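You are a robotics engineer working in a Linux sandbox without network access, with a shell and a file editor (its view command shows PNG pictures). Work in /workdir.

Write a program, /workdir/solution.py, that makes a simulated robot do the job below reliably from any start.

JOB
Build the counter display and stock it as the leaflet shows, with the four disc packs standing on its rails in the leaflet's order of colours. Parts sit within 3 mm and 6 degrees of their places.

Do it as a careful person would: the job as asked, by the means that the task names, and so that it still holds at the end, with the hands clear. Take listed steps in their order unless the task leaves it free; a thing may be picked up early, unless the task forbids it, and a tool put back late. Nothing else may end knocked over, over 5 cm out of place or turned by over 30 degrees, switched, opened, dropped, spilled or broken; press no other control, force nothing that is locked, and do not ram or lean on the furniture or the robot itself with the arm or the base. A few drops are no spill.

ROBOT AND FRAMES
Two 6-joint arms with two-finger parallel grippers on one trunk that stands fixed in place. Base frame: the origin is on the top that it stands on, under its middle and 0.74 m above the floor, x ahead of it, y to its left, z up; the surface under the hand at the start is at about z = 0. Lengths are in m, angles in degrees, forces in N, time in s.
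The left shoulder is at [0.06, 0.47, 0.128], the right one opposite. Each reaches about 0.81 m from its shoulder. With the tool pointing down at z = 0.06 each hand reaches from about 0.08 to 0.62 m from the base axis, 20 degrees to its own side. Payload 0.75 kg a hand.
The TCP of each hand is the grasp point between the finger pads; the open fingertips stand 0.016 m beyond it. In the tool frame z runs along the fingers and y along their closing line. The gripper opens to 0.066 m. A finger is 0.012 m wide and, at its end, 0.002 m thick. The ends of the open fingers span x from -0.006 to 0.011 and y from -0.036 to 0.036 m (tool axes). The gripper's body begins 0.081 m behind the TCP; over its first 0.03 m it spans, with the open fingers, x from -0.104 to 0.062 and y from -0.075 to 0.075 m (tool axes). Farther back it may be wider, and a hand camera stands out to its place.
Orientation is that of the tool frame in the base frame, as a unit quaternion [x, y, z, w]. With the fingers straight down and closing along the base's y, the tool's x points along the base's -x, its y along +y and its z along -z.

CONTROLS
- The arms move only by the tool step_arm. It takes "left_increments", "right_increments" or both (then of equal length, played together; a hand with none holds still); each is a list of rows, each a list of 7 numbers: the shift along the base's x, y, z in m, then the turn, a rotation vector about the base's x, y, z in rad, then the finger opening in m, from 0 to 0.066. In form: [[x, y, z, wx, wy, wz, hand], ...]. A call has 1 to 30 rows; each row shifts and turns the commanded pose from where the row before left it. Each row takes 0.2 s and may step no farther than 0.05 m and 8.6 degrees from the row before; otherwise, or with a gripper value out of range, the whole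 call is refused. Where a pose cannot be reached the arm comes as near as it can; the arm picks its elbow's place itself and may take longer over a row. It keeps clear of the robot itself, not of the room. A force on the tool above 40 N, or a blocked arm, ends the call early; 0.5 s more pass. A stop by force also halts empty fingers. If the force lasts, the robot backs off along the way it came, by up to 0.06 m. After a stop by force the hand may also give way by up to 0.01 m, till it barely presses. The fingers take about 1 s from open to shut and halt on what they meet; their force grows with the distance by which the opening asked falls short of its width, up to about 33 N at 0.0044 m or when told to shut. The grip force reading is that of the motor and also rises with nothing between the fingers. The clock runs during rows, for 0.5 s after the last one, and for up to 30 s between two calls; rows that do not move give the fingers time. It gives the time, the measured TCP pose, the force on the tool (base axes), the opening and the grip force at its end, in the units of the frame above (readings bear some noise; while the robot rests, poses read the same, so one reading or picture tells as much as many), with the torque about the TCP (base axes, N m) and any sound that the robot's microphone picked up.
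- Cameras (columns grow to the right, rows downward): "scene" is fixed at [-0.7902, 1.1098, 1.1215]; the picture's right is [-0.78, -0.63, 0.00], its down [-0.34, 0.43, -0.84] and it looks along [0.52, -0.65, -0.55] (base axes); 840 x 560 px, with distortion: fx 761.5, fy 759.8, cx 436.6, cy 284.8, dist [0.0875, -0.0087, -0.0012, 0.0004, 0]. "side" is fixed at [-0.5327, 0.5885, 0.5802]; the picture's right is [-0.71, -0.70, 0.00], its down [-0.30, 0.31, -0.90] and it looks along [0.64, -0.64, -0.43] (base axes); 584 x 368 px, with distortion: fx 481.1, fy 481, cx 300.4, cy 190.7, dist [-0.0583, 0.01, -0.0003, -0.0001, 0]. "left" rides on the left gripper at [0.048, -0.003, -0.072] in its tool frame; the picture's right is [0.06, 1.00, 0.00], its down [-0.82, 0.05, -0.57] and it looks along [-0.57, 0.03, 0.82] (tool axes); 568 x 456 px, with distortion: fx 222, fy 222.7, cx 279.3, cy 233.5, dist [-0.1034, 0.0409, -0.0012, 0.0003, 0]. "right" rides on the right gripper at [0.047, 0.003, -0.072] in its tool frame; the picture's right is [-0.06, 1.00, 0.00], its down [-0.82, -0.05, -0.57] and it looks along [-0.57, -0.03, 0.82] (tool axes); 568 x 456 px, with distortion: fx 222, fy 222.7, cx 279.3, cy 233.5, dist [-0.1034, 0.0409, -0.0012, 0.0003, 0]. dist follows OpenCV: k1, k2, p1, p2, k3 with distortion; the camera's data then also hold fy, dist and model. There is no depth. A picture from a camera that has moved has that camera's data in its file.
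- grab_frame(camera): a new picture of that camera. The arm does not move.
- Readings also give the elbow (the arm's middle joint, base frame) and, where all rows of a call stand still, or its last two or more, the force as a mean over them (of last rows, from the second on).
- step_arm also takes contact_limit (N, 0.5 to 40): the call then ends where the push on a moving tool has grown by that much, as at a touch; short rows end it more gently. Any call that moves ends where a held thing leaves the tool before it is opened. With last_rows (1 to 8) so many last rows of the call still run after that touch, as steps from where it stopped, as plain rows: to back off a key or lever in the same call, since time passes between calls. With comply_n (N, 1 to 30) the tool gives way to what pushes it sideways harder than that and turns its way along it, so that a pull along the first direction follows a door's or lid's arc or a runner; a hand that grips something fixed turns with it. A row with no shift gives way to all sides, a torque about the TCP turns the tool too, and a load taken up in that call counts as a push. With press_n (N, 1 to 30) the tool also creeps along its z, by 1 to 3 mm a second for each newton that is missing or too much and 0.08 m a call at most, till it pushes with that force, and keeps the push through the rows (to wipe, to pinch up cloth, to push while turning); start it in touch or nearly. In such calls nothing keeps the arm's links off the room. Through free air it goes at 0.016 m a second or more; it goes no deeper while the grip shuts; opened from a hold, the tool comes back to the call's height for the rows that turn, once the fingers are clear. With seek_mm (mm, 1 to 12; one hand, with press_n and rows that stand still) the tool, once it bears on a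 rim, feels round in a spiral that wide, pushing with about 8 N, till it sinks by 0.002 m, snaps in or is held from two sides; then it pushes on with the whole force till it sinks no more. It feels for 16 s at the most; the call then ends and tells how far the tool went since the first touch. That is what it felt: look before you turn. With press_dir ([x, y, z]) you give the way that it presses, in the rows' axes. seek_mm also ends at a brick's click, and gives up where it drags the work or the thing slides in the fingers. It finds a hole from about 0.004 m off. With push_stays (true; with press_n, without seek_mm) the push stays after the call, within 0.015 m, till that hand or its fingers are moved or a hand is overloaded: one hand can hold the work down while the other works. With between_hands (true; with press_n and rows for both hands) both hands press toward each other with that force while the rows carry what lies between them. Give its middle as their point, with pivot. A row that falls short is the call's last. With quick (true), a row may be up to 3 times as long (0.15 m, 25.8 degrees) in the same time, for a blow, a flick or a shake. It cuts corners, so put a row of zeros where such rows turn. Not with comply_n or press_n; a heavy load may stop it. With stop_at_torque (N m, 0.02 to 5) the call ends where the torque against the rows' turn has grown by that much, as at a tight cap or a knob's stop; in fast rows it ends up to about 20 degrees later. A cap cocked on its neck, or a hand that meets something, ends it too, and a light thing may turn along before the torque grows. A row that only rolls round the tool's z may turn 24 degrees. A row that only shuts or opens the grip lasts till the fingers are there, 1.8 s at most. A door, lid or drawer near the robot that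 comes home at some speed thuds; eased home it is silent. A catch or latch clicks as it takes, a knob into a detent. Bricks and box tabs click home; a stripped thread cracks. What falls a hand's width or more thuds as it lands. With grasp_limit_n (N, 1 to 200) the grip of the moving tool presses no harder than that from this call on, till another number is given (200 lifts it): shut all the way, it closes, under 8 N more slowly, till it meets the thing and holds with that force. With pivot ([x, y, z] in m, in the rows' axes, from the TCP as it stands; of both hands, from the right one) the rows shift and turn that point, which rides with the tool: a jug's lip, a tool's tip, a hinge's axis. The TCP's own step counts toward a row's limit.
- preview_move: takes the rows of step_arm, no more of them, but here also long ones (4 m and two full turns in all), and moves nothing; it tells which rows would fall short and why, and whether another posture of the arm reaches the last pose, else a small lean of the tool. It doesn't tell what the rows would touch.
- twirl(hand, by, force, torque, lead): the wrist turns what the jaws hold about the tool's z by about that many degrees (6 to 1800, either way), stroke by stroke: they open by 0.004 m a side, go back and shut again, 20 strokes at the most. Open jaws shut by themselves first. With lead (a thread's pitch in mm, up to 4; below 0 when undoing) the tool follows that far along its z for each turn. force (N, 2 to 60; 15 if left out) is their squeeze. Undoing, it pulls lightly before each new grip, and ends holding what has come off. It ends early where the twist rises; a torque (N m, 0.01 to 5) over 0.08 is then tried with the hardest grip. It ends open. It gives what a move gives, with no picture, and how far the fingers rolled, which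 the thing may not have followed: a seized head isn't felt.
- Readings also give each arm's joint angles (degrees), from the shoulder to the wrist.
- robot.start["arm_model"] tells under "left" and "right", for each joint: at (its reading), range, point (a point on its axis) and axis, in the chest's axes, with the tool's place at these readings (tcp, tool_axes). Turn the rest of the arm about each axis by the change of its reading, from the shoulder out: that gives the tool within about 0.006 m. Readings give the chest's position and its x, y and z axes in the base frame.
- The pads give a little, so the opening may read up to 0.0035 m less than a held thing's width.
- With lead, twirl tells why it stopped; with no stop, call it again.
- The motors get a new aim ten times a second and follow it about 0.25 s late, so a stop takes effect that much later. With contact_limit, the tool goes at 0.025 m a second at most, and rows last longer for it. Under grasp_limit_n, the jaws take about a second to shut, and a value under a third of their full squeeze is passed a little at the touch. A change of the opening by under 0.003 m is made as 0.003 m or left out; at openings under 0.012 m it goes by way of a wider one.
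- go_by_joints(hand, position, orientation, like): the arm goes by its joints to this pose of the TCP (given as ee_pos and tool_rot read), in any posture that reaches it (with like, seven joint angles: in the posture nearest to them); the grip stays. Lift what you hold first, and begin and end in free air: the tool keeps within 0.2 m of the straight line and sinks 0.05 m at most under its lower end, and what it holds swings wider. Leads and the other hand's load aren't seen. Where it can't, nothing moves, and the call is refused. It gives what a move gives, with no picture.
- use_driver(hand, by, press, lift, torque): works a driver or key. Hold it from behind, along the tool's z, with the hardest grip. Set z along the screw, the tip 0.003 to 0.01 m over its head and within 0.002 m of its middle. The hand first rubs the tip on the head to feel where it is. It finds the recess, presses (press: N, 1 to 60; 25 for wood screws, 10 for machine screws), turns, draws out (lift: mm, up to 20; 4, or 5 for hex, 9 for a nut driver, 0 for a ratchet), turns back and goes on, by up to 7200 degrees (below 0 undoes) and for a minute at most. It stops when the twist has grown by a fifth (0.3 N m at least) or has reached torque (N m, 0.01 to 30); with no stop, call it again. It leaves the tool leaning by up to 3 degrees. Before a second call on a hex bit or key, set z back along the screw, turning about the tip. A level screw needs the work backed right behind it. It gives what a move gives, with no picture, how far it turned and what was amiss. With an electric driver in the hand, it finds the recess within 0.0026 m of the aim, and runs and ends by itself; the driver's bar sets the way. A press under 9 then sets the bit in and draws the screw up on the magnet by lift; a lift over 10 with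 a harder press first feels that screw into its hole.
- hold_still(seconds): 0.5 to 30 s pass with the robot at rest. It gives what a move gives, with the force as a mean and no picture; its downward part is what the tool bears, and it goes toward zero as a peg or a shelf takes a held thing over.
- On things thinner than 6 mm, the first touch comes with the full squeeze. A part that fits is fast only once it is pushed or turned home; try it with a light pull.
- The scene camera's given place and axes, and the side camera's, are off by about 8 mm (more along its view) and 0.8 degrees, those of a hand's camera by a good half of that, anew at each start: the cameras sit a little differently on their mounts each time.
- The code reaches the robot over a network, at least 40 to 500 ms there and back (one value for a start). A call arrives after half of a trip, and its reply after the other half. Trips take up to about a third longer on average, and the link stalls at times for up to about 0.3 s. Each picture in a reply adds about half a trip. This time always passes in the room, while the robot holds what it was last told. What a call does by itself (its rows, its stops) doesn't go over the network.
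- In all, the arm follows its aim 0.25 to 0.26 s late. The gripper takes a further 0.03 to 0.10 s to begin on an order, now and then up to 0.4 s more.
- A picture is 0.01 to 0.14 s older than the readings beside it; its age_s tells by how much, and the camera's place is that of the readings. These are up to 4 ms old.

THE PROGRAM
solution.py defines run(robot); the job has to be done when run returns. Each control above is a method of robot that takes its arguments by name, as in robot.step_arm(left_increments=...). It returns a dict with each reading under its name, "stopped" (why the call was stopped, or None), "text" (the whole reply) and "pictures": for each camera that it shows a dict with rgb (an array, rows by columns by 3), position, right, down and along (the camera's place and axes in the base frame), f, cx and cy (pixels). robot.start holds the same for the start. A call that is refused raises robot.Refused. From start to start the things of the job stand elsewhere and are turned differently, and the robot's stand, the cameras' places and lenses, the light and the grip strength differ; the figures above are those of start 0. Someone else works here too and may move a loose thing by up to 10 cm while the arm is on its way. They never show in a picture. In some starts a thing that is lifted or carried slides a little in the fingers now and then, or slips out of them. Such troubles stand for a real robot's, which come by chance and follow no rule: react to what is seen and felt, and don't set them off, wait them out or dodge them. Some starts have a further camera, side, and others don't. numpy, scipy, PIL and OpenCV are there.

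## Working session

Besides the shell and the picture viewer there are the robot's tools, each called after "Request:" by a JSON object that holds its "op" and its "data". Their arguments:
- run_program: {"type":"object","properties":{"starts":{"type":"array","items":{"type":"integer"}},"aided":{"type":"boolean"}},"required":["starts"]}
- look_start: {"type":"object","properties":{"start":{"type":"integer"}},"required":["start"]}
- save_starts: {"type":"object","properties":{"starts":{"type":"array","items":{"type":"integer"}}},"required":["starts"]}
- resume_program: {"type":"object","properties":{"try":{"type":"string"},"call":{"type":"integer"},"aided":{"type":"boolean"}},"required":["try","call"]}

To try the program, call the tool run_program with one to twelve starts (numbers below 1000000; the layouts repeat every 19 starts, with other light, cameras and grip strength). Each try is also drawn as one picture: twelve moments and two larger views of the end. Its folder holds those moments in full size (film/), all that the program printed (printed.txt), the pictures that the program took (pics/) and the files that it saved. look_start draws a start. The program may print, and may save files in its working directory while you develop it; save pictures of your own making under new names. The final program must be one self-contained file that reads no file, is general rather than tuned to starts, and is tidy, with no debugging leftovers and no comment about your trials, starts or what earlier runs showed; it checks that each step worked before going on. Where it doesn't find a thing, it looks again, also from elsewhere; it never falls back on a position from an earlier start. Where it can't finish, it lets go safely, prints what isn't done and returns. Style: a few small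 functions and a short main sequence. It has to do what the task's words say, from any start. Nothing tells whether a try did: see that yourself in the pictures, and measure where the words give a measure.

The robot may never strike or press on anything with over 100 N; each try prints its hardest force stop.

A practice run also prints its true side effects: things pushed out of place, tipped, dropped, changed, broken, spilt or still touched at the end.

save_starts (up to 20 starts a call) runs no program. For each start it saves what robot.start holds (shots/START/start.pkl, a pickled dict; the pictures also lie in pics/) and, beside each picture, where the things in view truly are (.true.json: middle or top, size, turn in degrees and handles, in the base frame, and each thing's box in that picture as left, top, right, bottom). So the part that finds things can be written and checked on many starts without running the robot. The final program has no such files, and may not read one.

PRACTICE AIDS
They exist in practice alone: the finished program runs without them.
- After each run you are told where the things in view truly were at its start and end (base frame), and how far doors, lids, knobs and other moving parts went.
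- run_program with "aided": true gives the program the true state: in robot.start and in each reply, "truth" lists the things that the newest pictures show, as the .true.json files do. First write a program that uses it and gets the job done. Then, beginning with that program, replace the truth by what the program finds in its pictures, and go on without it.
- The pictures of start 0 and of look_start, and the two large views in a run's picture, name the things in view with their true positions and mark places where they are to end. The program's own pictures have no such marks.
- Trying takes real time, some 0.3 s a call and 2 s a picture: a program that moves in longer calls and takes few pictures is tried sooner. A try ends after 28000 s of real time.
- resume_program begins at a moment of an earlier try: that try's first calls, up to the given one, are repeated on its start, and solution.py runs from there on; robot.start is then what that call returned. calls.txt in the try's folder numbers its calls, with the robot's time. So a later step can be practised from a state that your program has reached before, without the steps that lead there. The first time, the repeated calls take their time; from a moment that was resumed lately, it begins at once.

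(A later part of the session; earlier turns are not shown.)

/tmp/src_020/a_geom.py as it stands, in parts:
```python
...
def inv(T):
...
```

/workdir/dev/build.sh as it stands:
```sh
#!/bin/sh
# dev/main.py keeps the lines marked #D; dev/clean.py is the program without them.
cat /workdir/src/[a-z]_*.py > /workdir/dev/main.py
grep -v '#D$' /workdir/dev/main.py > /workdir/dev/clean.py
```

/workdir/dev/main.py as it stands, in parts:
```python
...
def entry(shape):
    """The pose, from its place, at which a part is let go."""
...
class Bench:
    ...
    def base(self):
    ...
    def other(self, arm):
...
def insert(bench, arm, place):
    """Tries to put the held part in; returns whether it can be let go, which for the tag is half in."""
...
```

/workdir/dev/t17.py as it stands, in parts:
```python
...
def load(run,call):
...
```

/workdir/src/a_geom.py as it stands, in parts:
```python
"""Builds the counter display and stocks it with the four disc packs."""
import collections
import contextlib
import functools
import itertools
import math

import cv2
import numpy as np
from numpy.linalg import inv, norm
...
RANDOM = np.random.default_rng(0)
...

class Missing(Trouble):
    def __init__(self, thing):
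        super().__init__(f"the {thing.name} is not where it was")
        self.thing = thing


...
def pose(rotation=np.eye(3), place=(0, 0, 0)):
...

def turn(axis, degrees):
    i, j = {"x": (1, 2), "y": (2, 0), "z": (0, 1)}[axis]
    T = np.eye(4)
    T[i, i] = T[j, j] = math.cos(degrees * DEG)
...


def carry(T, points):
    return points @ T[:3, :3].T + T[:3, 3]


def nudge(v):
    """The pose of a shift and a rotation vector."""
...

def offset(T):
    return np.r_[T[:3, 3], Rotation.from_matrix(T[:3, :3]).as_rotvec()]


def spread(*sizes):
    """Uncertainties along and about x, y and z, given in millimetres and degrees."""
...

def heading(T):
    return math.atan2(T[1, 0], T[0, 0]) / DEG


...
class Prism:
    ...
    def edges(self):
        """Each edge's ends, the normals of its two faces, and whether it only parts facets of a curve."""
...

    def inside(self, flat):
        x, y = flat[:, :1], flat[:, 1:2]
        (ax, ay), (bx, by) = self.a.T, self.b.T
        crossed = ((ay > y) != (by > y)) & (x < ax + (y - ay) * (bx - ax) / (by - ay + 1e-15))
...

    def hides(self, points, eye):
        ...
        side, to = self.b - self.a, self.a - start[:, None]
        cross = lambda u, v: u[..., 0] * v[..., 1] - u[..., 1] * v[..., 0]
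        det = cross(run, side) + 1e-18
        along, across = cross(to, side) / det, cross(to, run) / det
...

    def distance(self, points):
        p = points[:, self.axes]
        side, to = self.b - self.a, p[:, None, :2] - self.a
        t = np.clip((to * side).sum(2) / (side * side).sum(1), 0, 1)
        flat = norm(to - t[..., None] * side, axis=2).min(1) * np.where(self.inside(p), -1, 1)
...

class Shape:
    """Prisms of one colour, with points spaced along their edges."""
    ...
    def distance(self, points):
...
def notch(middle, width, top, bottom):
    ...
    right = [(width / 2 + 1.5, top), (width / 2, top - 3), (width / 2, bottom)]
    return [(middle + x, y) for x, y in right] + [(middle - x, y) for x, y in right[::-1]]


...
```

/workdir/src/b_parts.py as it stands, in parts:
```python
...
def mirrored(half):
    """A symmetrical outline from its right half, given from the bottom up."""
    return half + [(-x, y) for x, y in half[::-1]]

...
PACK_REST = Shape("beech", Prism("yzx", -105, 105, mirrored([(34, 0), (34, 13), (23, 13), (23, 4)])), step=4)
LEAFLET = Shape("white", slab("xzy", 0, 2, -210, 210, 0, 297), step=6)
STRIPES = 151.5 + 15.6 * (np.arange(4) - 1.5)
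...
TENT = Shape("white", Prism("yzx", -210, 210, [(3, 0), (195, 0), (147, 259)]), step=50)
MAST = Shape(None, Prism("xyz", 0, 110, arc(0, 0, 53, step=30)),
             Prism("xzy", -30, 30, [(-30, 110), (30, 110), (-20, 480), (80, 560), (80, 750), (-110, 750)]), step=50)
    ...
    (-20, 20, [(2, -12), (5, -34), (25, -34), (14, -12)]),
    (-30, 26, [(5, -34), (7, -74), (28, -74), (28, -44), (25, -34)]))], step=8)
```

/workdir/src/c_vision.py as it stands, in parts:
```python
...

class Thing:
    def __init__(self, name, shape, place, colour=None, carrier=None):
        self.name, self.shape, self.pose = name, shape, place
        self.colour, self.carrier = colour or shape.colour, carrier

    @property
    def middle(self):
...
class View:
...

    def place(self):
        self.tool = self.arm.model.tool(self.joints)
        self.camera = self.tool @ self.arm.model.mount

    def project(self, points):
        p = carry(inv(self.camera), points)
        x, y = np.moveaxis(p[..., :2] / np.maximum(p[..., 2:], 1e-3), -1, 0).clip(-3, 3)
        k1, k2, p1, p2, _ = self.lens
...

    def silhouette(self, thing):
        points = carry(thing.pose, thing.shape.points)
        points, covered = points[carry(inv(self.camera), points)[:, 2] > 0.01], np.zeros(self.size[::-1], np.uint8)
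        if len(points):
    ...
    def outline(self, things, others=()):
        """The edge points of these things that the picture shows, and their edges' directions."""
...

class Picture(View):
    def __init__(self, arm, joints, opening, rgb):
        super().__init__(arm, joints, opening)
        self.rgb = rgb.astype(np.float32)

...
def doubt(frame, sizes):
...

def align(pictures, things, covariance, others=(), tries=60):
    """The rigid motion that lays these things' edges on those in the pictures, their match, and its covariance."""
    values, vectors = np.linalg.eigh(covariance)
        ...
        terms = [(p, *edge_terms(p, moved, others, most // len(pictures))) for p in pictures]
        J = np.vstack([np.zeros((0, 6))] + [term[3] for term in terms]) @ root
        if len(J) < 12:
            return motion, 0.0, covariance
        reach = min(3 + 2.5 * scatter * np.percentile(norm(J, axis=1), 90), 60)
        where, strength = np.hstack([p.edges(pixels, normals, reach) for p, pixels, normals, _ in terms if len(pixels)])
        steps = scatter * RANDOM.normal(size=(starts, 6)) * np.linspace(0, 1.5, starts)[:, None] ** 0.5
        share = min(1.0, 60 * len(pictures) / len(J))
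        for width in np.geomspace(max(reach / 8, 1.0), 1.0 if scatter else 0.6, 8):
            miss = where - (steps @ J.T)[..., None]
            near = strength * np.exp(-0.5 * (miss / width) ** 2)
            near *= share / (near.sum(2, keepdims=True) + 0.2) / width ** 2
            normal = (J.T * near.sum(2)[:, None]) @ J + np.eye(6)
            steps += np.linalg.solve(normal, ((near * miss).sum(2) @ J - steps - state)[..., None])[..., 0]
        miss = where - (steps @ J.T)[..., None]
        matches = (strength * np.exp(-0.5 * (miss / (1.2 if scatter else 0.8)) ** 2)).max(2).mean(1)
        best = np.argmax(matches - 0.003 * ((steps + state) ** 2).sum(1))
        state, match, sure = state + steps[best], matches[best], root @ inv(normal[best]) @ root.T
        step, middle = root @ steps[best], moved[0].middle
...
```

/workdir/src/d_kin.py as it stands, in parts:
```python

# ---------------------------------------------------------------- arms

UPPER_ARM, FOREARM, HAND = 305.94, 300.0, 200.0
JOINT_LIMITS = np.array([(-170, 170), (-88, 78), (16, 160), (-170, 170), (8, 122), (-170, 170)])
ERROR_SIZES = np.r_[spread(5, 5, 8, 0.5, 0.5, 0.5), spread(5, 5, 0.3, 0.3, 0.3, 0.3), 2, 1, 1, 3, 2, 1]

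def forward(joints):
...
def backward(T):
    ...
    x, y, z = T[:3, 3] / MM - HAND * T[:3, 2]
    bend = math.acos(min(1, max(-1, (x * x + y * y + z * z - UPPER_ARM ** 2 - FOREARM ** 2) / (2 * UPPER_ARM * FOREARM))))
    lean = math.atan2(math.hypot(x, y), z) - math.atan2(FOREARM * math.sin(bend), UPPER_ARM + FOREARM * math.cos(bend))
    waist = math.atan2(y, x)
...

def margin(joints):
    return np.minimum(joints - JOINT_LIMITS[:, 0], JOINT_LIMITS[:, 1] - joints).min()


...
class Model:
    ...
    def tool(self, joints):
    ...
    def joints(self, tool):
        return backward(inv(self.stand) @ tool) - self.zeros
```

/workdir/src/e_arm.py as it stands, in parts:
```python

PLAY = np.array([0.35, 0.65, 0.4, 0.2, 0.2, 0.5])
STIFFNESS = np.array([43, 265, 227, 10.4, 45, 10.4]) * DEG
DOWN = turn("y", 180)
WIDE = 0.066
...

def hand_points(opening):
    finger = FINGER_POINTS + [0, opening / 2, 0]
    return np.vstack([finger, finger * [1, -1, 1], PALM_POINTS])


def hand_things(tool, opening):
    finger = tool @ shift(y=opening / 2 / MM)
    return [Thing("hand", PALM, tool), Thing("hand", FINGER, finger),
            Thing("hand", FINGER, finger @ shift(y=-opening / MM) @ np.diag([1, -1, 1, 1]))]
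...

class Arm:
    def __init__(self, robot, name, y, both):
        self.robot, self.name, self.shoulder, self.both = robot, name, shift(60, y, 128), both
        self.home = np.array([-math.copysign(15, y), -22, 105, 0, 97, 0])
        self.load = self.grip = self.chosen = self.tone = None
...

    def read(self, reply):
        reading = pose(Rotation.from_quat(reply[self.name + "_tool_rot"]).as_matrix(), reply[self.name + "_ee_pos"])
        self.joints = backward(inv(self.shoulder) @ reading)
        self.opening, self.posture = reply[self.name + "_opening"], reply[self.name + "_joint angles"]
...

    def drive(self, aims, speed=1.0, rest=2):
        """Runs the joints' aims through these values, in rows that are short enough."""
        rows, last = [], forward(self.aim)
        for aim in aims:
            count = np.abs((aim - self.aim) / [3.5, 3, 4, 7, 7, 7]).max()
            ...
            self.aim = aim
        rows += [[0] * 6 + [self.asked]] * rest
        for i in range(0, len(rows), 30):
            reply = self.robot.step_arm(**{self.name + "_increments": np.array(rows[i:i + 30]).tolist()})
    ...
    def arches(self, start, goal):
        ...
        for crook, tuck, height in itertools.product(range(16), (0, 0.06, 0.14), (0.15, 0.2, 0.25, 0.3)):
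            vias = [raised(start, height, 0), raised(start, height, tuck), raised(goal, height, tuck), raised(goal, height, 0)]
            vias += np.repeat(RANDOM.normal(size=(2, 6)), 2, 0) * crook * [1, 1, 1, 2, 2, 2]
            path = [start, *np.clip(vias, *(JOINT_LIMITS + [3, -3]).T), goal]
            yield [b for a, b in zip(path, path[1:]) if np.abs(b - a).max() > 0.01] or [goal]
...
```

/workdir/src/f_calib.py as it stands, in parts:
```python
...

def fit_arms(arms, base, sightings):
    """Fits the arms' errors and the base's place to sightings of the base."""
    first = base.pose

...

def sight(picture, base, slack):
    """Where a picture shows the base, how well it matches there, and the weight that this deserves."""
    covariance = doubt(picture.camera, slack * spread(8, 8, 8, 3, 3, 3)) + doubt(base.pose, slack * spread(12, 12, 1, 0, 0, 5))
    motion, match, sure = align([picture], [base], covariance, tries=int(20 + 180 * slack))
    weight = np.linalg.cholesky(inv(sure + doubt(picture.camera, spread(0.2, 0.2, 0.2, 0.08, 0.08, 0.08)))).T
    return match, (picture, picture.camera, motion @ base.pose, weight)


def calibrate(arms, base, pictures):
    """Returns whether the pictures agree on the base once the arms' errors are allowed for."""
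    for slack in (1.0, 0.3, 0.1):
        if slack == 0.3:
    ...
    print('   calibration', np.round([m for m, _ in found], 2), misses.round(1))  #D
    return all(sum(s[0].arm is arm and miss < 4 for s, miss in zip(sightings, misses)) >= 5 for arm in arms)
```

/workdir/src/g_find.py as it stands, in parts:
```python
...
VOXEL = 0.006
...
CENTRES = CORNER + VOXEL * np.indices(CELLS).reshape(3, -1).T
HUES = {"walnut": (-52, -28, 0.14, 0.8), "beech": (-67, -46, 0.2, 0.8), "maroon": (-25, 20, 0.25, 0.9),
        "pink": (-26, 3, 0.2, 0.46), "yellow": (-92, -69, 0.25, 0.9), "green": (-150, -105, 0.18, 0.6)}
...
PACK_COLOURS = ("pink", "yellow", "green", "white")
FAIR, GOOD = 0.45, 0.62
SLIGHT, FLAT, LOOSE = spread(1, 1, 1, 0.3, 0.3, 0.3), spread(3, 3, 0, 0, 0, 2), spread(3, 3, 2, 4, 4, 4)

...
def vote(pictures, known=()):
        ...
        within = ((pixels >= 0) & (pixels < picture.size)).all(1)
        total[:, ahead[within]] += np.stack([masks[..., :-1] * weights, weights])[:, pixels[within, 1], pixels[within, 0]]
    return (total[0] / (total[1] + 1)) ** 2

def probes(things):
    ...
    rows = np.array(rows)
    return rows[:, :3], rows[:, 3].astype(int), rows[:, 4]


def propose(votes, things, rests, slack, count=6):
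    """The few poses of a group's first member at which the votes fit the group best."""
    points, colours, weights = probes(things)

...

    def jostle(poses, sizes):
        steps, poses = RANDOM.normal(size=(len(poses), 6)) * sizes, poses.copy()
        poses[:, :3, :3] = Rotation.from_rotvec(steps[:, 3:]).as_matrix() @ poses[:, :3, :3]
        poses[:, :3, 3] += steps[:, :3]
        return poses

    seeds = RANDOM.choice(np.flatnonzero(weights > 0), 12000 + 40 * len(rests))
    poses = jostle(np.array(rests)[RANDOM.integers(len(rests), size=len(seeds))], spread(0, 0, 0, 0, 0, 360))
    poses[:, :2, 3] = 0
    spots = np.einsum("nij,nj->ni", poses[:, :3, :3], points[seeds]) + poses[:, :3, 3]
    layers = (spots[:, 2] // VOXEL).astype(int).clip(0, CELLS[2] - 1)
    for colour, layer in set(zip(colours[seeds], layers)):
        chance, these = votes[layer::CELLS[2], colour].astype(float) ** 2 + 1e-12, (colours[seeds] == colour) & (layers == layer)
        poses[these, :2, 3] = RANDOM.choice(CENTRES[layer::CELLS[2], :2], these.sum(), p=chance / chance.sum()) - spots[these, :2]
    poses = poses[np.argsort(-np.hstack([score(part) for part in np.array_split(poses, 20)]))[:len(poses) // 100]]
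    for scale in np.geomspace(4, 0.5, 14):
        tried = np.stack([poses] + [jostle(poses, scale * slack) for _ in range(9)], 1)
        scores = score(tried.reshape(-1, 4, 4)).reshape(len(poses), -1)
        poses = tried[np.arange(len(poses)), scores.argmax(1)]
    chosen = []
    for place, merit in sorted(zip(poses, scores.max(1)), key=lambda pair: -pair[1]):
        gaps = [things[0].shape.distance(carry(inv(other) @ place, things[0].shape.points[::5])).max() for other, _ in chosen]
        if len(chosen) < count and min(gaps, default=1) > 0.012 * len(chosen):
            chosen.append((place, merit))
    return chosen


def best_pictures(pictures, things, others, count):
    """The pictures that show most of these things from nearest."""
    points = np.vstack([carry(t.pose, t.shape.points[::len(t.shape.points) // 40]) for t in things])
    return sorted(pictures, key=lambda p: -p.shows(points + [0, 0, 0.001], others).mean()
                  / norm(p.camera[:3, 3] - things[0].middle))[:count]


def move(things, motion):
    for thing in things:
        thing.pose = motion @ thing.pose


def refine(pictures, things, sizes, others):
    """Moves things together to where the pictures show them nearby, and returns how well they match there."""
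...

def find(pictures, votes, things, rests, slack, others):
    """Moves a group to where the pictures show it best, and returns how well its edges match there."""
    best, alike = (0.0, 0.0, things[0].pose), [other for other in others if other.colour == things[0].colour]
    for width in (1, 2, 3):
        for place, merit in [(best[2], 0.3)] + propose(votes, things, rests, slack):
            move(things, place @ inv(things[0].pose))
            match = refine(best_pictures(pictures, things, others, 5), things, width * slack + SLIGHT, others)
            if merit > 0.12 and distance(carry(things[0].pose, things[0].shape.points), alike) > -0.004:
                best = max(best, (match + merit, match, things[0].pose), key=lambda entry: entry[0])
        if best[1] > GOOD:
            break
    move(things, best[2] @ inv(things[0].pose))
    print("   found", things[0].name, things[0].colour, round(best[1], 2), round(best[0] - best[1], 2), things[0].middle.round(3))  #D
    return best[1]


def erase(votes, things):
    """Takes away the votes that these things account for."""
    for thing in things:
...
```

Request:
{"op": "run_program", "data": {"starts": [90,91,92,93,94,95,96,97]}}

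```text
start 90: the program ran to its end; ended at 1407 s after 496 calls; force stops 0; side effects: none; picture: runs/038_start90/film.png
truly, at the start (base frame, m): display base middle [0.338, 0.004, 0.011], turned -11.0 degrees; display side middle [0.392, 0.26, 0.069], turned -97.0 degrees; display side middle [0.385, 0.205, 0.069], turned -97.0 degrees; price tag middle [0.374, 0.154, 0.025], turned -97.0 degrees; header sign middle [0.23, 0.239, 0.035], turned -84.0 degrees; beaded rail middle [0.208, -0.22, 0.019], turned -86.0 degrees; beaded rail middle [0.26, -0.216, 0.019], turned -86.0 degrees; disc pack middle [0.347, -0.475, 0.035], turned 36.0 degrees; disc pack middle [0.361, -0.238, 0.035], turned 175.0 degrees; disc pack middle [0.536, -0.304, 0.035], turned -158.0 degrees; disc pack middle [0.556, -0.454, 0.035], turned -125.0 degrees; parts rack middle [0.38, 0.206, 0.01], turned -97.0 degrees; sign rest middle [0.23, 0.239, 0.008], turned -84.0 degrees; rail rest middle [0.233, -0.218, 0.011], turned -86.0 degrees; leaflet middle [0.605, 0.019, 0.133], turned -85.0 degrees; pack rest middle [0.413, -0.26, 0.007], turned -92.0 degrees
truly, at the end (base frame, m): display base middle [0.185, 0.06, 0.011], turned -59.0 degrees; display side middle [0.141, 0.148, 0.071], turned -59.0 degrees; display side middle [0.241, -0.019, 0.071], turned -59.0 degrees; price tag middle [0.133, 0.03, 0.027], turned -59.0 degrees; header sign middle [0.23, 0.088, 0.13], turned -59.0 degrees; beaded rail middle [0.199, 0.07, 0.042], turned -59.0 degrees; beaded rail middle [0.157, 0.045, 0.042], turned 121.0 degrees; disc pack middle [0.146, 0.111, 0.073], turned 121.0 degrees; disc pack middle [0.167, 0.076, 0.073], turned -59.0 degrees; disc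 pack middle [0.189, 0.04, 0.073], turned -59.0 degrees; disc pack middle [0.21, 0.005, 0.073], turned -59.0 degrees; sign rest middle [0.23, 0.239, 0.008], turned -84.0 degrees; rail rest middle [0.235, -0.218, 0.011], turned -86.0 degrees; pack rest middle [0.413, -0.26, 0.007], turned -92.0 degrees; parts rack middle [0.381, 0.207, 0.01], turned -96.0 degrees; clamp bar middle [0.265, -0.72, 0.016], turned -90.0 degrees
DONE 245

start 91: the program ran to its end; ended at 1363 s after 467 calls; force stops 0; side effects: none; picture: runs/038_start91/film.png
truly, at the start (base frame, m): display base middle [0.375, 0.032, 0.011], turned -92.0 degrees; display side middle [0.408, 0.315, 0.069], turned -101.0 degrees; display side middle [0.397, 0.261, 0.069], turned -101.0 degrees; price tag middle [0.382, 0.211, 0.025], turned -101.0 degrees; header sign middle [0.205, 0.207, 0.035], turned -65.0 degrees; beaded rail middle [0.257, -0.25, 0.019], turned -99.0 degrees; beaded rail middle [0.308, -0.258, 0.019], turned -99.0 degrees; disc pack middle [0.236, -0.034, 0.035], turned 140.0 degrees; disc pack middle [0.536, -0.43, 0.035], turned -70.0 degrees; disc pack middle [0.155, -0.125, 0.035], turned -28.0 degrees; disc pack middle [0.556, -0.159, 0.035], turned 170.0 degrees; rail rest middle [0.282, -0.254, 0.011], turned -99.0 degrees; parts rack middle [0.392, 0.262, 0.01], turned -101.0 degrees; sign rest middle [0.205, 0.207, 0.008], turned -65.0 degrees; pack rest middle [0.42, -0.245, 0.007], turned -90.0 degrees; leaflet middle [0.606, 0.114, 0.133], turned -93.0 degrees
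truly, at the end (base frame, m): display base middle [0.374, 0.036, 0.011], turned -92.0 degrees; display side middle [0.385, 0.133, 0.071], turned -92.0 degrees; display side middle [0.378, -0.061, 0.071], turned -92.0 degrees; price tag middle [0.314, 0.039, 0.027], turned -92.0 degrees; header sign middle [0.427, 0.035, 0.13], turned 88.0 degrees; beaded rail middle [0.391, 0.036, 0.042], turned 88.0 degrees; beaded rail middle [0.342, 0.037, 0.042], turned -92.0 degrees; disc pack middle [0.369, 0.098, 0.073], turned -92.0 degrees; disc pack middle [0.367, 0.058, 0.073], turned 88.0 degrees; disc pack middle [0.366, 0.015, 0.073], turned 88.0 degrees; disc pack middle [0.364, -0.025, 0.073], turned -92.0 degrees; rail rest middle [0.28, -0.254, 0.011], turned -99.0 degrees; sign rest middle [0.206, 0.208, 0.008], turned -65.0 degrees; parts rack middle [0.392, 0.263, 0.01], turned -101.0 degrees; clamp bar middle [0.265, -0.67, 0.016], turned -90.0 degrees; punch carrier middle [0.16, -0.67, 0.017], turned -90.0 degrees
DONE 190

start 92: the program ran to its end; ended at 1555 s after 547 calls; force stops 0; side effects: none; picture: runs/038_start92/film.png
truly, at the start (base frame, m): display base middle [0.347, -0.043, 0.011], turned -88.0 degrees; display side middle [0.41, 0.273, 0.069], turned -85.0 degrees; display side middle [0.414, 0.218, 0.069], turned -85.0 degrees; price tag middle [0.413, 0.166, 0.025], turned -85.0 degrees; header sign middle [0.291, 0.262, 0.035], turned -107.0 degrees; beaded rail middle [0.268, -0.31, 0.019], turned -95.0 degrees; beaded rail middle [0.32, -0.314, 0.019], turned -95.0 degrees; disc pack middle [0.468, -0.089, 0.035], turned 26.0 degrees; disc pack middle [0.163, -0.033, 0.035], turned 164.0 degrees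; disc pack middle [0.488, -0.29, 0.035], turned 5.0 degrees; disc pack middle [0.574, -0.36, 0.035], turned 65.0 degrees; pack rest middle [0.42, -0.295, 0.007], turned -90.0 degrees; rail rest middle [0.293, -0.312, 0.011], turned -95.0 degrees; parts rack middle [0.409, 0.218, 0.01], turned -85.0 degrees; sign rest middle [0.291, 0.262, 0.008], turned -107.0 degrees; leaflet middle [0.619, -0.03, 0.133], turned -90.0 degrees
truly, at the end (base frame, m): display base middle [0.343, -0.046, 0.011], turned -86.0 degrees; display side middle [0.357, -0.143, 0.071], turned -86.0 degrees; display side middle [0.345, 0.051, 0.071], turned -86.0 degrees; price tag middle [0.284, -0.05, 0.027], turned -86.0 degrees; header sign middle [0.396, -0.043, 0.13], turned 94.0 degrees; beaded rail middle [0.361, -0.045, 0.042], turned -86.0 degrees; beaded rail middle [0.312, -0.048, 0.042], turned -86.0 degrees; disc pack middle [0.332, 0.017, 0.073], turned -86.0 degrees; disc pack middle [0.335, -0.027, 0.073], turned 94.0 degrees; disc pack middle [0.337, -0.067, 0.073], turned 94.0 degrees; disc pack middle [0.34, -0.109, 0.073], turned -86.0 degrees; rail rest middle [0.294, -0.312, 0.011], turned -94.0 degrees; sign rest middle [0.291, 0.263, 0.008], turned -106.0 degrees; pack rest middle [0.42, -0.295, 0.007], turned -90.0 degrees; parts rack middle [0.408, 0.22, 0.01], turned -85.0 degrees; clamp bar middle [0.265, -0.72, 0.016], turned -90.0 degrees
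DONE 216

start 93: the program ran to its end; ended at 1428 s after 491 calls; force stops 0; side effects: none; picture: runs/038_start93/film.png
truly, at the start (base frame, m): display base middle [0.308, -0.034, 0.011], turned -94.0 degrees; display side middle [0.401, 0.262, 0.069], turned -72.0 degrees; display side middle [0.418, 0.21, 0.069], turned -72.0 degrees; price tag middle [0.43, 0.159, 0.025], turned -72.0 degrees; header sign middle [0.189, 0.226, 0.035], turned -58.0 degrees; beaded rail middle [0.275, -0.307, 0.019], turned -82.0 degrees; beaded rail middle [0.326, -0.3, 0.019], turned -82.0 degrees; disc pack middle [0.098, -0.133, 0.035], turned -136.0 degrees; disc pack middle [0.438, -0.127, 0.035], turned 170.0 degrees; disc pack middle [0.537, -0.365, 0.035], turned 157.0 degrees; disc pack middle [0.055, -0.268, 0.035], turned 13.0 degrees; pack rest middle [0.42, -0.295, 0.007], turned -90.0 degrees; rail rest middle [0.3, -0.303, 0.011], turned -82.0 degrees; parts rack middle [0.413, 0.208, 0.01], turned -72.0 degrees; leaflet middle [0.598, 0.007, 0.133], turned -90.0 degrees; sign rest middle [0.189, 0.226, 0.008], turned -58.0 degrees
truly, at the end (base frame, m): display base middle [0.307, -0.033, 0.011], turned -94.0 degrees; display side middle [0.321, 0.063, 0.071], turned -94.0 degrees; display side middle [0.308, -0.13, 0.071], turned -94.0 degrees; price tag middle [0.247, -0.029, 0.027], turned -94.0 degrees; header sign middle [0.36, -0.037, 0.13], turned 86.0 degrees; beaded rail middle [0.324, -0.035, 0.042], turned 86.0 degrees; beaded rail middle [0.275, -0.032, 0.042], turned -94.0 degrees; disc pack middle [0.304, 0.03, 0.073], turned -94.0 degrees; disc pack middle [0.301, -0.013, 0.073], turned -94.0 degrees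; disc pack middle [0.298, -0.053, 0.073], turned 86.0 degrees; disc pack middle [0.295, -0.095, 0.073], turned 86.0 degrees; rail rest middle [0.3, -0.303, 0.011], turned -82.0 degrees; sign rest middle [0.19, 0.226, 0.008], turned -58.0 degrees; pack rest middle [0.42, -0.295, 0.007], turned -90.0 degrees; parts rack middle [0.413, 0.209, 0.01], turned -71.0 degrees; clamp bar middle [0.265, -0.72, 0.016], turned -90.0 degrees
DONE 216

start 94: the program ran to its end; ended at 1375 s after 476 calls; force stops 0; side effects: none; picture: runs/038_start94/film.png
truly, at the start (base frame, m): display base middle [0.198, -0.03, 0.011], turned 101.0 degrees; display side middle [0.39, 0.228, 0.069], turned -83.0 degrees; display side middle [0.397, 0.174, 0.069], turned -83.0 degrees; price tag middle [0.398, 0.122, 0.025], turned -83.0 degrees; header sign middle [0.263, 0.251, 0.035], turned -85.0 degrees; beaded rail middle [0.23, -0.335, 0.019], turned -89.0 degrees; beaded rail middle [0.282, -0.334, 0.019], turned -89.0 degrees; disc pack middle [0.346, 0.035, 0.035], turned 50.0 degrees; disc pack middle [0.39, -0.071, 0.035], turned -88.0 degrees; disc pack middle [0.417, -0.486, 0.035], turned 137.0 degrees; disc pack middle [0.531, -0.409, 0.035], turned -49.0 degrees; parts rack middle [0.392, 0.173, 0.01], turned -83.0 degrees; sign rest middle [0.263, 0.251, 0.008], turned -85.0 degrees; rail rest middle [0.255, -0.334, 0.011], turned -89.0 degrees; pack rest middle [0.42, -0.295, 0.007], turned -90.0 degrees; leaflet middle [0.622, -0.037, 0.133], turned -91.0 degrees
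truly, at the end (base frame, m): display base middle [0.199, -0.028, 0.011], turned 102.0 degrees; display side middle [0.211, -0.125, 0.071], turned 102.0 degrees; display side middle [0.172, 0.066, 0.071], turned 102.0 degrees; price tag middle [0.258, -0.016, 0.027], turned 102.0 degrees; header sign middle [0.148, -0.038, 0.13], turned 102.0 degrees; beaded rail middle [0.182, -0.031, 0.042], turned -78.0 degrees; beaded rail middle [0.23, -0.021, 0.042], turned 102.0 degrees; disc pack middle [0.219, -0.087, 0.073], turned -78.0 degrees; disc pack middle [0.211, -0.047, 0.073], turned 102.0 degrees; disc pack middle [0.202, -0.007, 0.073], turned 102.0 degrees; disc pack middle [0.193, 0.037, 0.073], turned 102.0 degrees; rail rest middle [0.257, -0.334, 0.011], turned -89.0 degrees; sign rest middle [0.263, 0.251, 0.008], turned -85.0 degrees; pack rest middle [0.42, -0.295, 0.007], turned -90.0 degrees; parts rack middle [0.391, 0.175, 0.01], turned -83.0 degrees; clamp bar middle [0.265, -0.72, 0.016], turned -90.0 degrees
DONE 223

start 95: the program ran to its end; ended at 1636 s after 541 calls; force stops 0; side effects: none; picture: runs/038_start95/film.png
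truly, at the start (base frame, m): display base middle [0.238, 0.05, 0.011], turned -8.0 degrees; display side middle [0.351, 0.307, 0.069], turned -78.0 degrees; display side middle [0.363, 0.254, 0.069], turned -78.0 degrees; price tag middle [0.369, 0.202, 0.025], turned -78.0 degrees; header sign middle [0.215, 0.281, 0.035], turned -114.0 degrees; beaded rail middle [0.216, -0.246, 0.019], turned -86.0 degrees; beaded rail middle [0.268, -0.243, 0.019], turned -86.0 degrees; disc pack middle [0.269, -0.428, 0.035], turned -85.0 degrees; disc pack middle [0.04, -0.27, 0.035], turned 2.0 degrees; disc pack middle [0.1, -0.127, 0.035], turned -86.0 degrees; disc pack middle [0.425, -0.46, 0.035], turned -72.0 degrees; pack rest middle [0.37, -0.245, 0.007], turned -90.0 degrees; rail rest middle [0.241, -0.244, 0.011], turned -86.0 degrees; leaflet middle [0.569, -0.002, 0.133], turned -90.0 degrees; parts rack middle [0.358, 0.252, 0.01], turned -78.0 degrees; sign rest middle [0.215, 0.281, 0.008], turned -114.0 degrees
truly, at the end (base frame, m): display base middle [0.239, 0.049, 0.011], turned -9.0 degrees; display side middle [0.336, 0.042, 0.071], turned -9.0 degrees; display side middle [0.144, 0.071, 0.071], turned -9.0 degrees; price tag middle [0.23, -0.011, 0.027], turned -9.0 degrees; header sign middle [0.247, 0.101, 0.13], turned 171.0 degrees; beaded rail middle [0.242, 0.065, 0.042], turned -9.0 degrees; beaded rail middle [0.234, 0.017, 0.042], turned 171.0 degrees; disc pack middle [0.177, 0.051, 0.073], turned -9.0 degrees; disc pack middle [0.219, 0.044, 0.073], turned -9.0 degrees; disc pack middle [0.259, 0.038, 0.073], turned 171.0 degrees; disc pack middle [0.3, 0.032, 0.073], turned -9.0 degrees; sign rest middle [0.214, 0.282, 0.008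], turned -114.0 degrees; rail rest middle [0.24, -0.245, 0.011], turned -86.0 degrees; parts rack middle [0.357, 0.254, 0.01], turned -77.0 degrees; pack rest middle [0.37, -0.245, 0.007], turned -90.0 degrees; clamp bar middle [0.215, -0.67, 0.016], turned -90.0 degrees
DONE 259

start 96: the program ran to its end; ended at 1484 s after 482 calls; force stops 0; side effects: none; picture: runs/038_start96/film.png
truly, at the start (base frame, m): display base middle [0.259, 0.025, 0.011], turned -150.0 degrees; display side middle [0.365, 0.308, 0.069], turned -96.0 degrees; display side middle [0.359, 0.253, 0.069], turned -96.0 degrees; price tag middle [0.349, 0.202, 0.025], turned -96.0 degrees; header sign middle [0.236, 0.276, 0.035], turned -68.0 degrees; beaded rail middle [0.222, -0.29, 0.019], turned -88.0 degrees; beaded rail middle [0.274, -0.288, 0.019], turned -88.0 degrees; disc pack middle [0.144, -0.235, 0.035], turned 148.0 degrees; disc pack middle [0.557, -0.246, 0.035], turned 27.0 degrees; disc pack middle [0.455, -0.377, 0.035], turned -99.0 degrees; disc pack middle [0.374, -0.215, 0.04], turned -87.0 degrees; pack rest middle [0.376, -0.242, 0.007], turned -87.0 degrees; leaflet middle [0.548, 0.022, 0.133], turned -88.0 degrees; rail rest middle [0.247, -0.289, 0.011], turned -88.0 degrees; parts rack middle [0.354, 0.254, 0.01], turned -96.0 degrees; sign rest middle [0.236, 0.276, 0.008], turned -68.0 degrees
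truly, at the end (base frame, m): display base middle [0.26, 0.028, 0.011], turned -150.0 degrees; display side middle [0.348, 0.069, 0.071], turned -150.0 degrees; display side middle [0.179, -0.027, 0.071], turned -150.0 degrees; price tag middle [0.23, 0.079, 0.027], turned -150.0 degrees; header sign middle [0.286, -0.018, 0.13], turned -150.0 degrees; beaded rail middle [0.269, 0.013, 0.042], turned -150.0 degrees; beaded rail middle [0.244, 0.056, 0.042], turned 30.0 degrees; disc pack middle [0.311, 0.065, 0.073], turned -150.0 degrees; disc pack middle [0.274, 0.045, 0.073], turned -150.0 degrees; disc pack middle [0.237, 0.023, 0.073], turned 30.0 degrees; disc pack middle [0.202, 0.003, 0.073], turned 30.0 degrees; rail rest middle [0.247, -0.289, 0.011], turned -88.0 degrees; sign rest middle [0.236, 0.276, 0.008], turned -69.0 degrees; parts rack middle [0.355, 0.255, 0.01], turned -96.0 degrees; pack rest middle [0.376, -0.242, 0.007], turned -87.0 degrees; clamp bar middle [0.215, -0.67, 0.016], turned -90.0 degrees
DONE 211

start 97: the program ran to its end; ended at 1421 s after 466 calls; force stops 0; side effects: none; picture: runs/038_start97/film.png
truly, at the start (base frame, m): display base middle [0.308, 0.02, 0.011], turned -90.0 degrees; display side middle [0.388, 0.349, 0.069], turned -112.0 degrees; display side middle [0.367, 0.298, 0.069], turned -112.0 degrees; price tag middle [0.343, 0.252, 0.025], turned -112.0 degrees; header sign middle [0.156, 0.218, 0.035], turned -88.0 degrees; beaded rail middle [0.146, -0.258, 0.019], turned -72.0 degrees; beaded rail middle [0.195, -0.243, 0.019], turned -72.0 degrees; disc pack middle [0.168, -0.042, 0.035], turned 126.0 degrees; disc pack middle [0.412, 0.006, 0.035], turned -13.0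 degrees; disc pack middle [0.501, -0.388, 0.035], turned 21.0 degrees; disc pack middle [0.37, -0.154, 0.041], turned 60.0 degrees; parts rack middle [0.363, 0.3, 0.01], turned -112.0 degrees; leaflet middle [0.56, 0.058, 0.133], turned -91.0 degrees; sign rest middle [0.156, 0.218, 0.008], turned -88.0 degrees; pack rest middle [0.375, -0.241, 0.007], turned -87.0 degrees; rail rest middle [0.17, -0.251, 0.011], turned -72.0 degrees
truly, at the end (base frame, m): display base middle [0.306, 0.023, 0.011], turned -90.0 degrees; display side middle [0.313, 0.12, 0.071], turned -90.0 degrees; display side middle [0.314, -0.075, 0.071], turned -90.0 degrees; price tag middle [0.247, 0.023, 0.027], turned -90.0 degrees; header sign middle [0.359, 0.023, 0.13], turned 90.0 degrees; beaded rail middle [0.274, 0.022, 0.042], turned -90.0 degrees; beaded rail middle [0.323, 0.022, 0.042], turned 90.0 degrees; disc pack middle [0.298, 0.084, 0.073], turned 90.0 degrees; disc pack middle [0.299, 0.042, 0.073], turned -90.0 degrees; disc pack middle [0.298, 0.002, 0.073], turned -90.0 degrees; disc pack middle [0.299, -0.04, 0.073], turned 90.0 degrees; parts rack middle [0.362, 0.301, 0.01], turned -112.0 degrees; rail rest middle [0.17, -0.251, 0.011], turned -72.0 degrees; sign rest middle [0.157, 0.218, 0.008], turned -87.0 degrees; pack rest middle [0.374, -0.241, 0.007], turned -86.0 degrees; clamp bar middle [0.215, -0.67, 0.016], turned -90.0 degrees
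DONE 210
```

```bash
cd /workdir/dev && cat > replay.py <<'E'
"""Replays a logged try against a program file and reports where its commands first differ."""
import sys,json,glob,pickle,importlib.util,numpy as np,time
from PIL import Image
run,path=sys.argv[1],(sys.argv[2:] or ['/workdir/dev/clean.py'])[0]
spec=importlib.util.spec_from_file_location('prog',path); M=importlib.util.module_from_spec(spec); spec.loader.exec_module(M)
L=[json.loads(l) for l in open(f'/workdir/runs/{run}/log.jsonl')]
fs=sorted((f for f in glob.glob(f'/workdir/runs/{run}/pics/*.png') if not f.split('/')[-1].startswith('000')),key=lambda f:int(f.split('/')[-1].split('_')[0]))
fs=fs[len(fs)-sum(d['call']=='grab_frame' for d in L):]
class Differs(BaseException): pass
class R:
    start=pickle.load(open(f'/workdir/runs/{run}/start.pkl','rb')); n=0; worst=0
    class Refused(Exception): pass
    def __getattr__(s,name):
        def f(**k):
            if s.n>=len(L): raise Differs('past the end')
            d=dict(L[s.n]); s.n+=1
            if d['call']!=name or set(k)!=set(d['args']): raise Differs(f"{name} {list(k)} for {d['call']} {list(d['args'])}")
            for a,v in k.items():
                w=d['args'][a]
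                if isinstance(v,str): e=v!=w
                else: e=1 if np.shape(v)!=np.shape(w) else np.abs(np.array(v)-w).max()
                s.worst=max(s.worst,e)
                if e>1e-4: raise Differs(f'{name} {a} {e}')
            if name=='grab_frame': d['pictures']={k['camera']:{'rgb':np.array(Image.open(fs.pop(0)).convert('RGB'))}}
            return d
        return f
r=R(); t=time.time()
try: M.run(r); print(run,'same:',r.n,'of',len(L),'calls; worst',r.worst,round(time.time()-t),'s')
except Differs as e:
    import traceback; print(run,'DIFFERS at',r.n,'of',len(L),e,[f.name for f in traceback.extract_tb(e.__traceback__)][1:-1])
E
export OMP_NUM_THREADS=1 OPENBLAS_NUM_THREADS=1; (python replay.py 038_start90 & python replay.py 038_start92; wait)
```

```text
The display is built and stocked: pink, white, yellow, green
038_start92 same: 547 of 547 calls; worst 0 193 s
The display is built and stocked: pink, white, yellow, green
038_start90 same: 496 of 496 calls; worst 0 222 s
```

```bash
cd /workdir && cat > /tmp/ed.py <<'E'
def edit(p,*pairs):
    p='/workdir/src/'+p; s=open(p).read()
    for a,b in zip(pairs[::2],pairs[1::2]):
        assert s.count(a)==1,(p,s.count(a),a)
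        s=s.replace(a,b)
    open(p,'w').write(s)
E
python - <<'E'
import sys; sys.path.insert(0,'/tmp')
from ed import edit
edit('a_geom.py',
'''"""Builds the counter display and stocks it with the four disc packs."""
''','''"""Builds the counter display and stocks it with the four disc packs.

The hands' cameras look over the bench. Models of the things are laid on the pictures, first by colour and then by
their edges; the base also serves to calibrate the arms. Each of the leaflet's steps is then planned, carried out while
the other hand's camera watches, and inspected. After any trouble the hands withdraw and look again.

Poses are 4 x 4 matrices in metres. Joint angles are in degrees, and the sizes of shapes in millimetres.
"""
''',
'''class Missing(Trouble):
    def''','''class Missing(Trouble):
    """A thing is not seen where it was."""

    def''',
'''def turn(axis, degrees):
''','''def turn(axis, degrees):
    """A turn about the x, y or z axis."""
''',
'''def carry(T, points):
''','''def carry(T, points):
    """Points given in the frame T, in the frame that T is given in."""
''',
'''def offset(T):
''','''def offset(T):
    """The shift and the rotation vector of a pose."""
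''',
'''    def inside(self, flat):
''','''    def inside(self, flat):
        """Whether points lie within the outline."""
''',
'''    def distance(self, points):
        p = points[:, self.axes]
''','''    def distance(self, points):
        """How far points lie outside the prism; below zero inside it."""
        p = points[:, self.axes]
''',
'''        cross = lambda u, v: u[..., 0] * v[..., 1] - u[..., 1] * v[..., 0]
''','',
'''def heading(T):
''','''def cross(u, v):
    """The cross product of vectors in a plane."""
    return u[..., 0] * v[..., 1] - u[..., 1] * v[..., 0]


def heading(T):
''',
'''    return [(middle + x, y) for x, y in right] + [(middle - x, y) for x, y in right[::-1]]
''','''    return [(middle + x, y) for x, y in mirrored(right)]
''',
'''    """A symmetrical outline from its right half, given from the bottom up."""
''','''    """A symmetrical outline from its right half."""
''')
edit('b_parts.py',
'''LEAFLET = Shape(''','''
# The leaflet, the tent that it is part of, and its view from above, in which the packs show as stripes.
LEAFLET = Shape(''',
'''MAST = Shape(''','''
# What the hands have to keep clear of: the room and the robot itself.
MAST = Shape(''',
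'''for x, y in XX''' if 0 else '''    (-30, 26, [(5, -34), (7, -74), (28, -74), (28, -44), (25, -34)]))], step=8)
''','''    (-30, 26, [(5, -34), (7, -74), (28, -74), (28, -44), (25, -34)]))], step=8)

''')
edit('c_vision.py',
'''class Thing:
    def __init__(self, name, shape, place, colour=None, carrier=None):
''','''class Thing:
    """A shape at a pose; its carrier is the thing that it stands in and moves with."""

    def __init__(self, name, shape, place, colour=None, carrier=None):
''',
'''    def place(self):
''','''    def place(self):
        """Takes the camera's pose from the arm's present model."""
''',
'''    def project(self, points):
''','''    def project(self, points):
        """The pixels at which points appear."""
''',
'''    def silhouette(self, thing):
''','''    def silhouette(self, thing):
        """A mask of the pixels that a thing may cover."""
''',
'''class Picture(View):
''','''class Picture(View):
    """A view with the picture that was taken there."""

''',
'''def align(pictures, things, covariance, others=(), tries=60):
''','''def snap(rates, where, strength, steps, before, widths, share):
    """Draws trial steps toward the edges within ever narrower widths; returns them and how firmly each is held."""
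    for width in widths:
        miss = where - (steps @ rates.T)[..., None]
        near = strength * np.exp(-0.5 * (miss / width) ** 2)
        near *= share / (near.sum(2, keepdims=True) + 0.2) / width ** 2
        firmness = (rates.T * near.sum(2)[:, None]) @ rates + np.eye(6)
        pull = (near * miss).sum(2) @ rates - steps - before
        steps = steps + np.linalg.solve(firmness, pull[..., None])[..., 0]
    return steps, firmness


def align(pictures, things, covariance, others=(), tries=60):
''',
'''        J = np.vstack([np.zeros((0, 6))] + [term[3] for term in terms]) @ root
        if len(J) < 12:
            return motion, 0.0, covariance
        reach = min(3 + 2.5 * scatter * np.percentile(norm(J, axis=1), 90), 60)
        where, strength = np.hstack([p.edges(pixels, normals, reach) for p, pixels, normals, _ in terms if len(pixels)])
        steps = scatter * RANDOM.normal(size=(starts, 6)) * np.linspace(0, 1.5, starts)[:, None] ** 0.5
        share = min(1.0, 60 * len(pictures) / len(J))
        for width in np.geomspace(max(reach / 8, 1.0), 1.0 if scatter else 0.6, 8):
            miss = where - (steps @ J.T)[..., None]
            near = strength * np.exp(-0.5 * (miss / width) ** 2)
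            near *= share / (near.sum(2, keepdims=True) + 0.2) / width ** 2
            normal = (J.T * near.sum(2)[:, None]) @ J + np.eye(6)
            steps += np.linalg.solve(normal, ((near * miss).sum(2) @ J - steps - state)[..., None])[..., 0]
        miss = where - (steps @ J.T)[..., None]
''','''        rates = np.vstack([np.zeros((0, 6))] + [term[3] for term in terms]) @ root
        if len(rates) < 12:
            return motion, 0.0, covariance
        reach = min(3 + 2.5 * scatter * np.percentile(norm(rates, axis=1), 90), 60)
        where, strength = np.hstack([p.edges(pixels, normals, reach) for p, pixels, normals, _ in terms if len(pixels)])
        steps = scatter * RANDOM.normal(size=(starts, 6)) * np.linspace(0, 1.5, starts)[:, None] ** 0.5
        widths = np.geomspace(max(reach / 8, 1.0), 1.0 if scatter else 0.6, 8)
        steps, firmness = snap(rates, where, strength, steps, state, widths, min(1.0, 60 * len(pictures) / len(rates)))
        miss = where - (steps @ rates.T)[..., None]
''',
'''root @ inv(normal[best]) @ root.T''','''root @ inv(firmness[best]) @ root.T''',
'''        motion = pose(place=middle + step[:3] + np.cross(step[3:], middle)) @ nudge(np.r_[0, 0, 0, step[3:]]) \\
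            @ pose(place=-middle) @ motion
''','''        motion = (pose(place=middle + step[:3] + np.cross(step[3:], middle)) @ nudge(np.r_[0, 0, 0, step[3:]])
                  @ pose(place=-middle) @ motion)
''')
edit('d_kin.py',
'''
# ---------------------------------------------------------------- arms
''','''

# ---------------------------------------------------------------- the arms' geometry
''',
'''ERROR_SIZES =''','''# How far the camera's mount, the shoulder and the joints' zeros are likely to be off.
ERROR_SIZES =''',
'''    bend = math.acos(min(1, max(-1, (x * x + y * y + z * z - UPPER_ARM ** 2 - FOREARM ** 2) / (2 * UPPER_ARM * FOREARM))))
''','''    stretch = (x * x + y * y + z * z - UPPER_ARM ** 2 - FOREARM ** 2) / (2 * UPPER_ARM * FOREARM)
    bend = math.acos(min(1, max(-1, stretch)))
''',
'''def margin(joints):
''','''def margin(joints):
    """How far the joints are from the nearest of their limits."""
''',
'''        return backward(inv(self.stand) @ tool) - self.zeros

''','''        return backward(inv(self.stand) @ tool) - self.zeros
''')
edit('e_arm.py',
'''

PLAY = np.array''','''

# ---------------------------------------------------------------- moving the arms

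# By how many degrees each joint trails its aim, and the torque (N m) that bends it by one degree.
PLAY = np.array''',
'''def hand_points(opening):
''','''def hand_points(opening):
    """Points on the hand, in the tool frame."""
''',
'''def hand_things(tool, opening):
''','''def hand_things(tool, opening):
    """The palm and the two fingers as things."""
''',
'''class Arm:
''','''class Arm:
    """An arm with its readings, its model and its load; `grip` is the tool's pose in the frame of the load."""

''',
'''    def read(self, reply):
''','''    def read(self, reply):
        """Takes the joint angles from the pose that a reply gives; the load goes with the tool."""
''',
'''    def drive(self, aims, speed=1.0, rest=2):
        """Runs the joints' aims through these values, in rows that are short enough."""
        rows, last = [], forward(self.aim)
''','''    def rows(self, aims, speed):
        """Rows, each short enough, that run the joints' aims through these values."""
        rows, last = [], forward(self.aim)
''',
'''        rows += [[0] * 6 + [self.asked]] * rest
''','''        return rows

    def drive(self, aims, speed=1.0, rest=2):
        """Moves the joints' aims and rests; checks that the arm was not stopped and still holds its load."""
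        rows = self.rows(aims, speed) + [[0] * 6 + [self.asked]] * rest
''',
'''            vias = [raised(start, height, 0), raised(start, height, tuck), raised(goal, height, tuck), raised(goal, height, 0)]
''','''            vias = [raised(start, height, 0), raised(start, height, tuck),
                    raised(goal, height, tuck), raised(goal, height, 0)]
''')
edit('f_calib.py',
'''    """Fits the arms' errors and the base's place to sightings of the base."""
''','''    """Fits the arms' errors and the base's place to sightings of the base; returns by how much each sighting misses."""
''',
'''    covariance = doubt(picture.camera, slack * spread(8, 8, 8, 3, 3, 3)) + doubt(base.pose, slack * spread(12, 12, 1, 0, 0, 5))
''','''    covariance = (doubt(picture.camera, slack * spread(8, 8, 8, 3, 3, 3))
                  + doubt(base.pose, slack * spread(12, 12, 1, 0, 0, 5)))
''',
'''def sight(picture, base, slack):
    """Where a picture shows the base, how well it matches there, and the weight that this deserves."""
''','''def sight(picture, base, slack):
    """How well a picture shows the base, and the sighting: where it shows it, and the weight that this deserves."""
''',
'''    return match, (picture, picture.camera, motion @ base.pose, weight)
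''','''    return match, Sighting(picture, picture.camera, motion @ base.pose, weight)
''',
'''def fit_arms(''','''Sighting = collections.namedtuple("Sighting", "picture camera place weight")


def fit_arms(''',
'''    """Returns whether the pictures agree on the base once the arms' errors are allowed for."""
''','''    """Fits the arms' errors ever more closely, and which way the base faces; returns whether the pictures agree."""
''',
'''s[0].arm is arm''','''s.picture.arm is arm''')
edit('g_find.py',
'''HUES = {''','''# Each colour's range of hue and of strength, as it differs from the table's.
HUES = {''',
'''FAIR, GOOD = 0.45, 0.62
''','''# Shares of a thing's edges that the pictures must show, and how far a thing may be from where it is thought to be.
FAIR, GOOD = 0.45, 0.62
''',
'''        total[:, ahead[within]] += np.stack([masks[..., :-1] * weights, weights])[:, pixels[within, 1], pixels[within, 0]]
''','''        columns, rows = pixels[within].T
        total[:, ahead[within]] += np.stack([masks[..., :-1] * weights, weights])[:, rows, columns]
''',
'''def move(things, motion):
''','''def move(things, motion):
    """Moves things in the model of the bench."""
''',
'''def find(pictures, votes, things, rests, slack, others):
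    """Moves a group to where the pictures show it best, and returns how well its edges match there."""
    best, alike = (0.0, 0.0, things[0].pose), [other for other in others if other.colour == things[0].colour]
    for width in (1, 2, 3):
        for place, merit in [(best[2], 0.3)] + propose(votes, things, rests, slack):
            move(things, place @ inv(things[0].pose))
            match = refine(best_pictures(pictures, things, others, 5), things, width * slack + SLIGHT, others)
            if merit > 0.12 and distance(carry(things[0].pose, things[0].shape.points), alike) > -0.004:
                best = max(best, (match + merit, match, things[0].pose), key=lambda entry: entry[0])
        if best[1] > GOOD:
            break
    move(things, best[2] @ inv(things[0].pose))
    print("   found", things[0].name, things[0].colour, round(best[1], 2), round(best[0] - best[1], 2), things[0].middle.round(3))  #D
    return best[1]
''','''def find(pictures, votes, things, rests, slack, others):
    """Moves a group to where its colours and edges fit the pictures best; returns how well its edges match there."""
    first = things[0]
    alike = [other for other in others if other.colour == first.colour]
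    best_score, best_match, best_place = 0.0, 0.0, first.pose
    for width in (1, 2, 3):
        for place, merit in [(best_place, 0.3)] + propose(votes, things, rests, slack):
            move(things, place @ inv(first.pose))
            match = refine(best_pictures(pictures, things, others, 5), things, width * slack + SLIGHT, others)
            vacant = distance(carry(first.pose, first.shape.points), alike) > -0.004
            if vacant and merit > 0.12 and match + merit > best_score:
                best_score, best_match, best_place = match + merit, match, first.pose
        if best_match > GOOD:
            break
    move(things, best_place @ inv(first.pose))
    print("   found", first.name, first.colour, round(best_match, 2), round(best_score - best_match, 2), first.middle.round(3))  #D
    return best_match
''')
s=open('/workdir/src/g_find.py').read()
old=s[s.index("def propose("):s.index("def best_pictures(")]
edit('g_find.py',old,'''def jostle(poses, sizes):
    """The poses, each shifted and turned at random."""
    steps, poses = RANDOM.normal(size=(len(poses), 6)) * sizes, poses.copy()
    poses[:, :3, :3] = Rotation.from_rotvec(steps[:, 3:]).as_matrix() @ poses[:, :3, :3]
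    poses[:, :3, 3] += steps[:, :3]
    return poses


def guesses(votes, points, colours, weights, rests):
    """Random poses of rest, each of which puts one of the inner probes where its colour has votes."""
    seeds = RANDOM.choice(np.flatnonzero(weights > 0), 12000 + 40 * len(rests))
    poses = jostle(np.array(rests)[RANDOM.integers(len(rests), size=len(seeds))], spread(0, 0, 0, 0, 0, 360))
    poses[:, :2, 3] = 0
    spots = np.einsum("nij,nj->ni", poses[:, :3, :3], points[seeds]) + poses[:, :3, 3]
    layers = (spots[:, 2] // VOXEL).astype(int).clip(0, CELLS[2] - 1)
    for colour, layer in set(zip(colours[seeds], layers)):
        these = (colours[seeds] == colour) & (layers == layer)
        chance = votes[layer::CELLS[2], colour].astype(float) ** 2 + 1e-12
        targets = RANDOM.choice(CENTRES[layer::CELLS[2], :2], these.sum(), p=chance / chance.sum())
        poses[these, :2, 3] = targets - spots[these, :2]
    return poses


def propose(votes, things, rests, slack, count=6):
    """The few poses of a group's first member at which the votes fit the group best, each with its merit."""
    points, colours, weights = probes(things)

    def score(poses):
        cells = ((points @ poses[:, :3, :3].transpose(0, 2, 1) + poses[:, None, :3, 3] - CORNER) / VOXEL).round()
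        counted = ((cells >= 0) & (cells < CELLS)).all(2) | (weights < 0)
        cells = np.ravel_multi_index(np.moveaxis(cells.astype(int), -1, 0), CELLS, mode="clip")
        return (votes[cells, colours] * counted) @ weights

    poses = guesses(votes, points, colours, weights, rests)
    poses = poses[np.argsort(-np.hstack([score(part) for part in np.array_split(poses, 20)]))[:len(poses) // 100]]
    for scale in np.geomspace(4, 0.5, 14):
        tried = np.stack([poses] + [jostle(poses, scale * slack) for _ in range(9)], 1)
        scores = score(tried.reshape(-1, 4, 4)).reshape(len(poses), -1)
        poses = tried[np.arange(len(poses)), scores.argmax(1)]
    chosen, shape = [], things[0].shape
    for place, merit in sorted(zip(poses, scores.max(1)), key=lambda pair: -pair[1]):
        gaps = [shape.distance(carry(inv(other) @ place, shape.points[::5])).max() for other, _ in chosen]
        if len(chosen) < count and min(gaps, default=1) > 0.012 * len(chosen):
            chosen.append((place, merit))
    return chosen


''')
E
sh dev/build.sh; python -c "
import sys; sys.path.insert(0,'dev'); import clean"
```

```text
Traceback (most recent call last):
  File "<stdin>", line 3, in <module>
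  File "/tmp/ed.py", line 4, in edit
    assert s.count(a)==1,(p,s.count(a),a)
           ^^^^^^^^^^^^^
AssertionError: ('/workdir/src/a_geom.py', 0, '    """A symmetrical outline from its right half, given from the bottom up."""\n')
```

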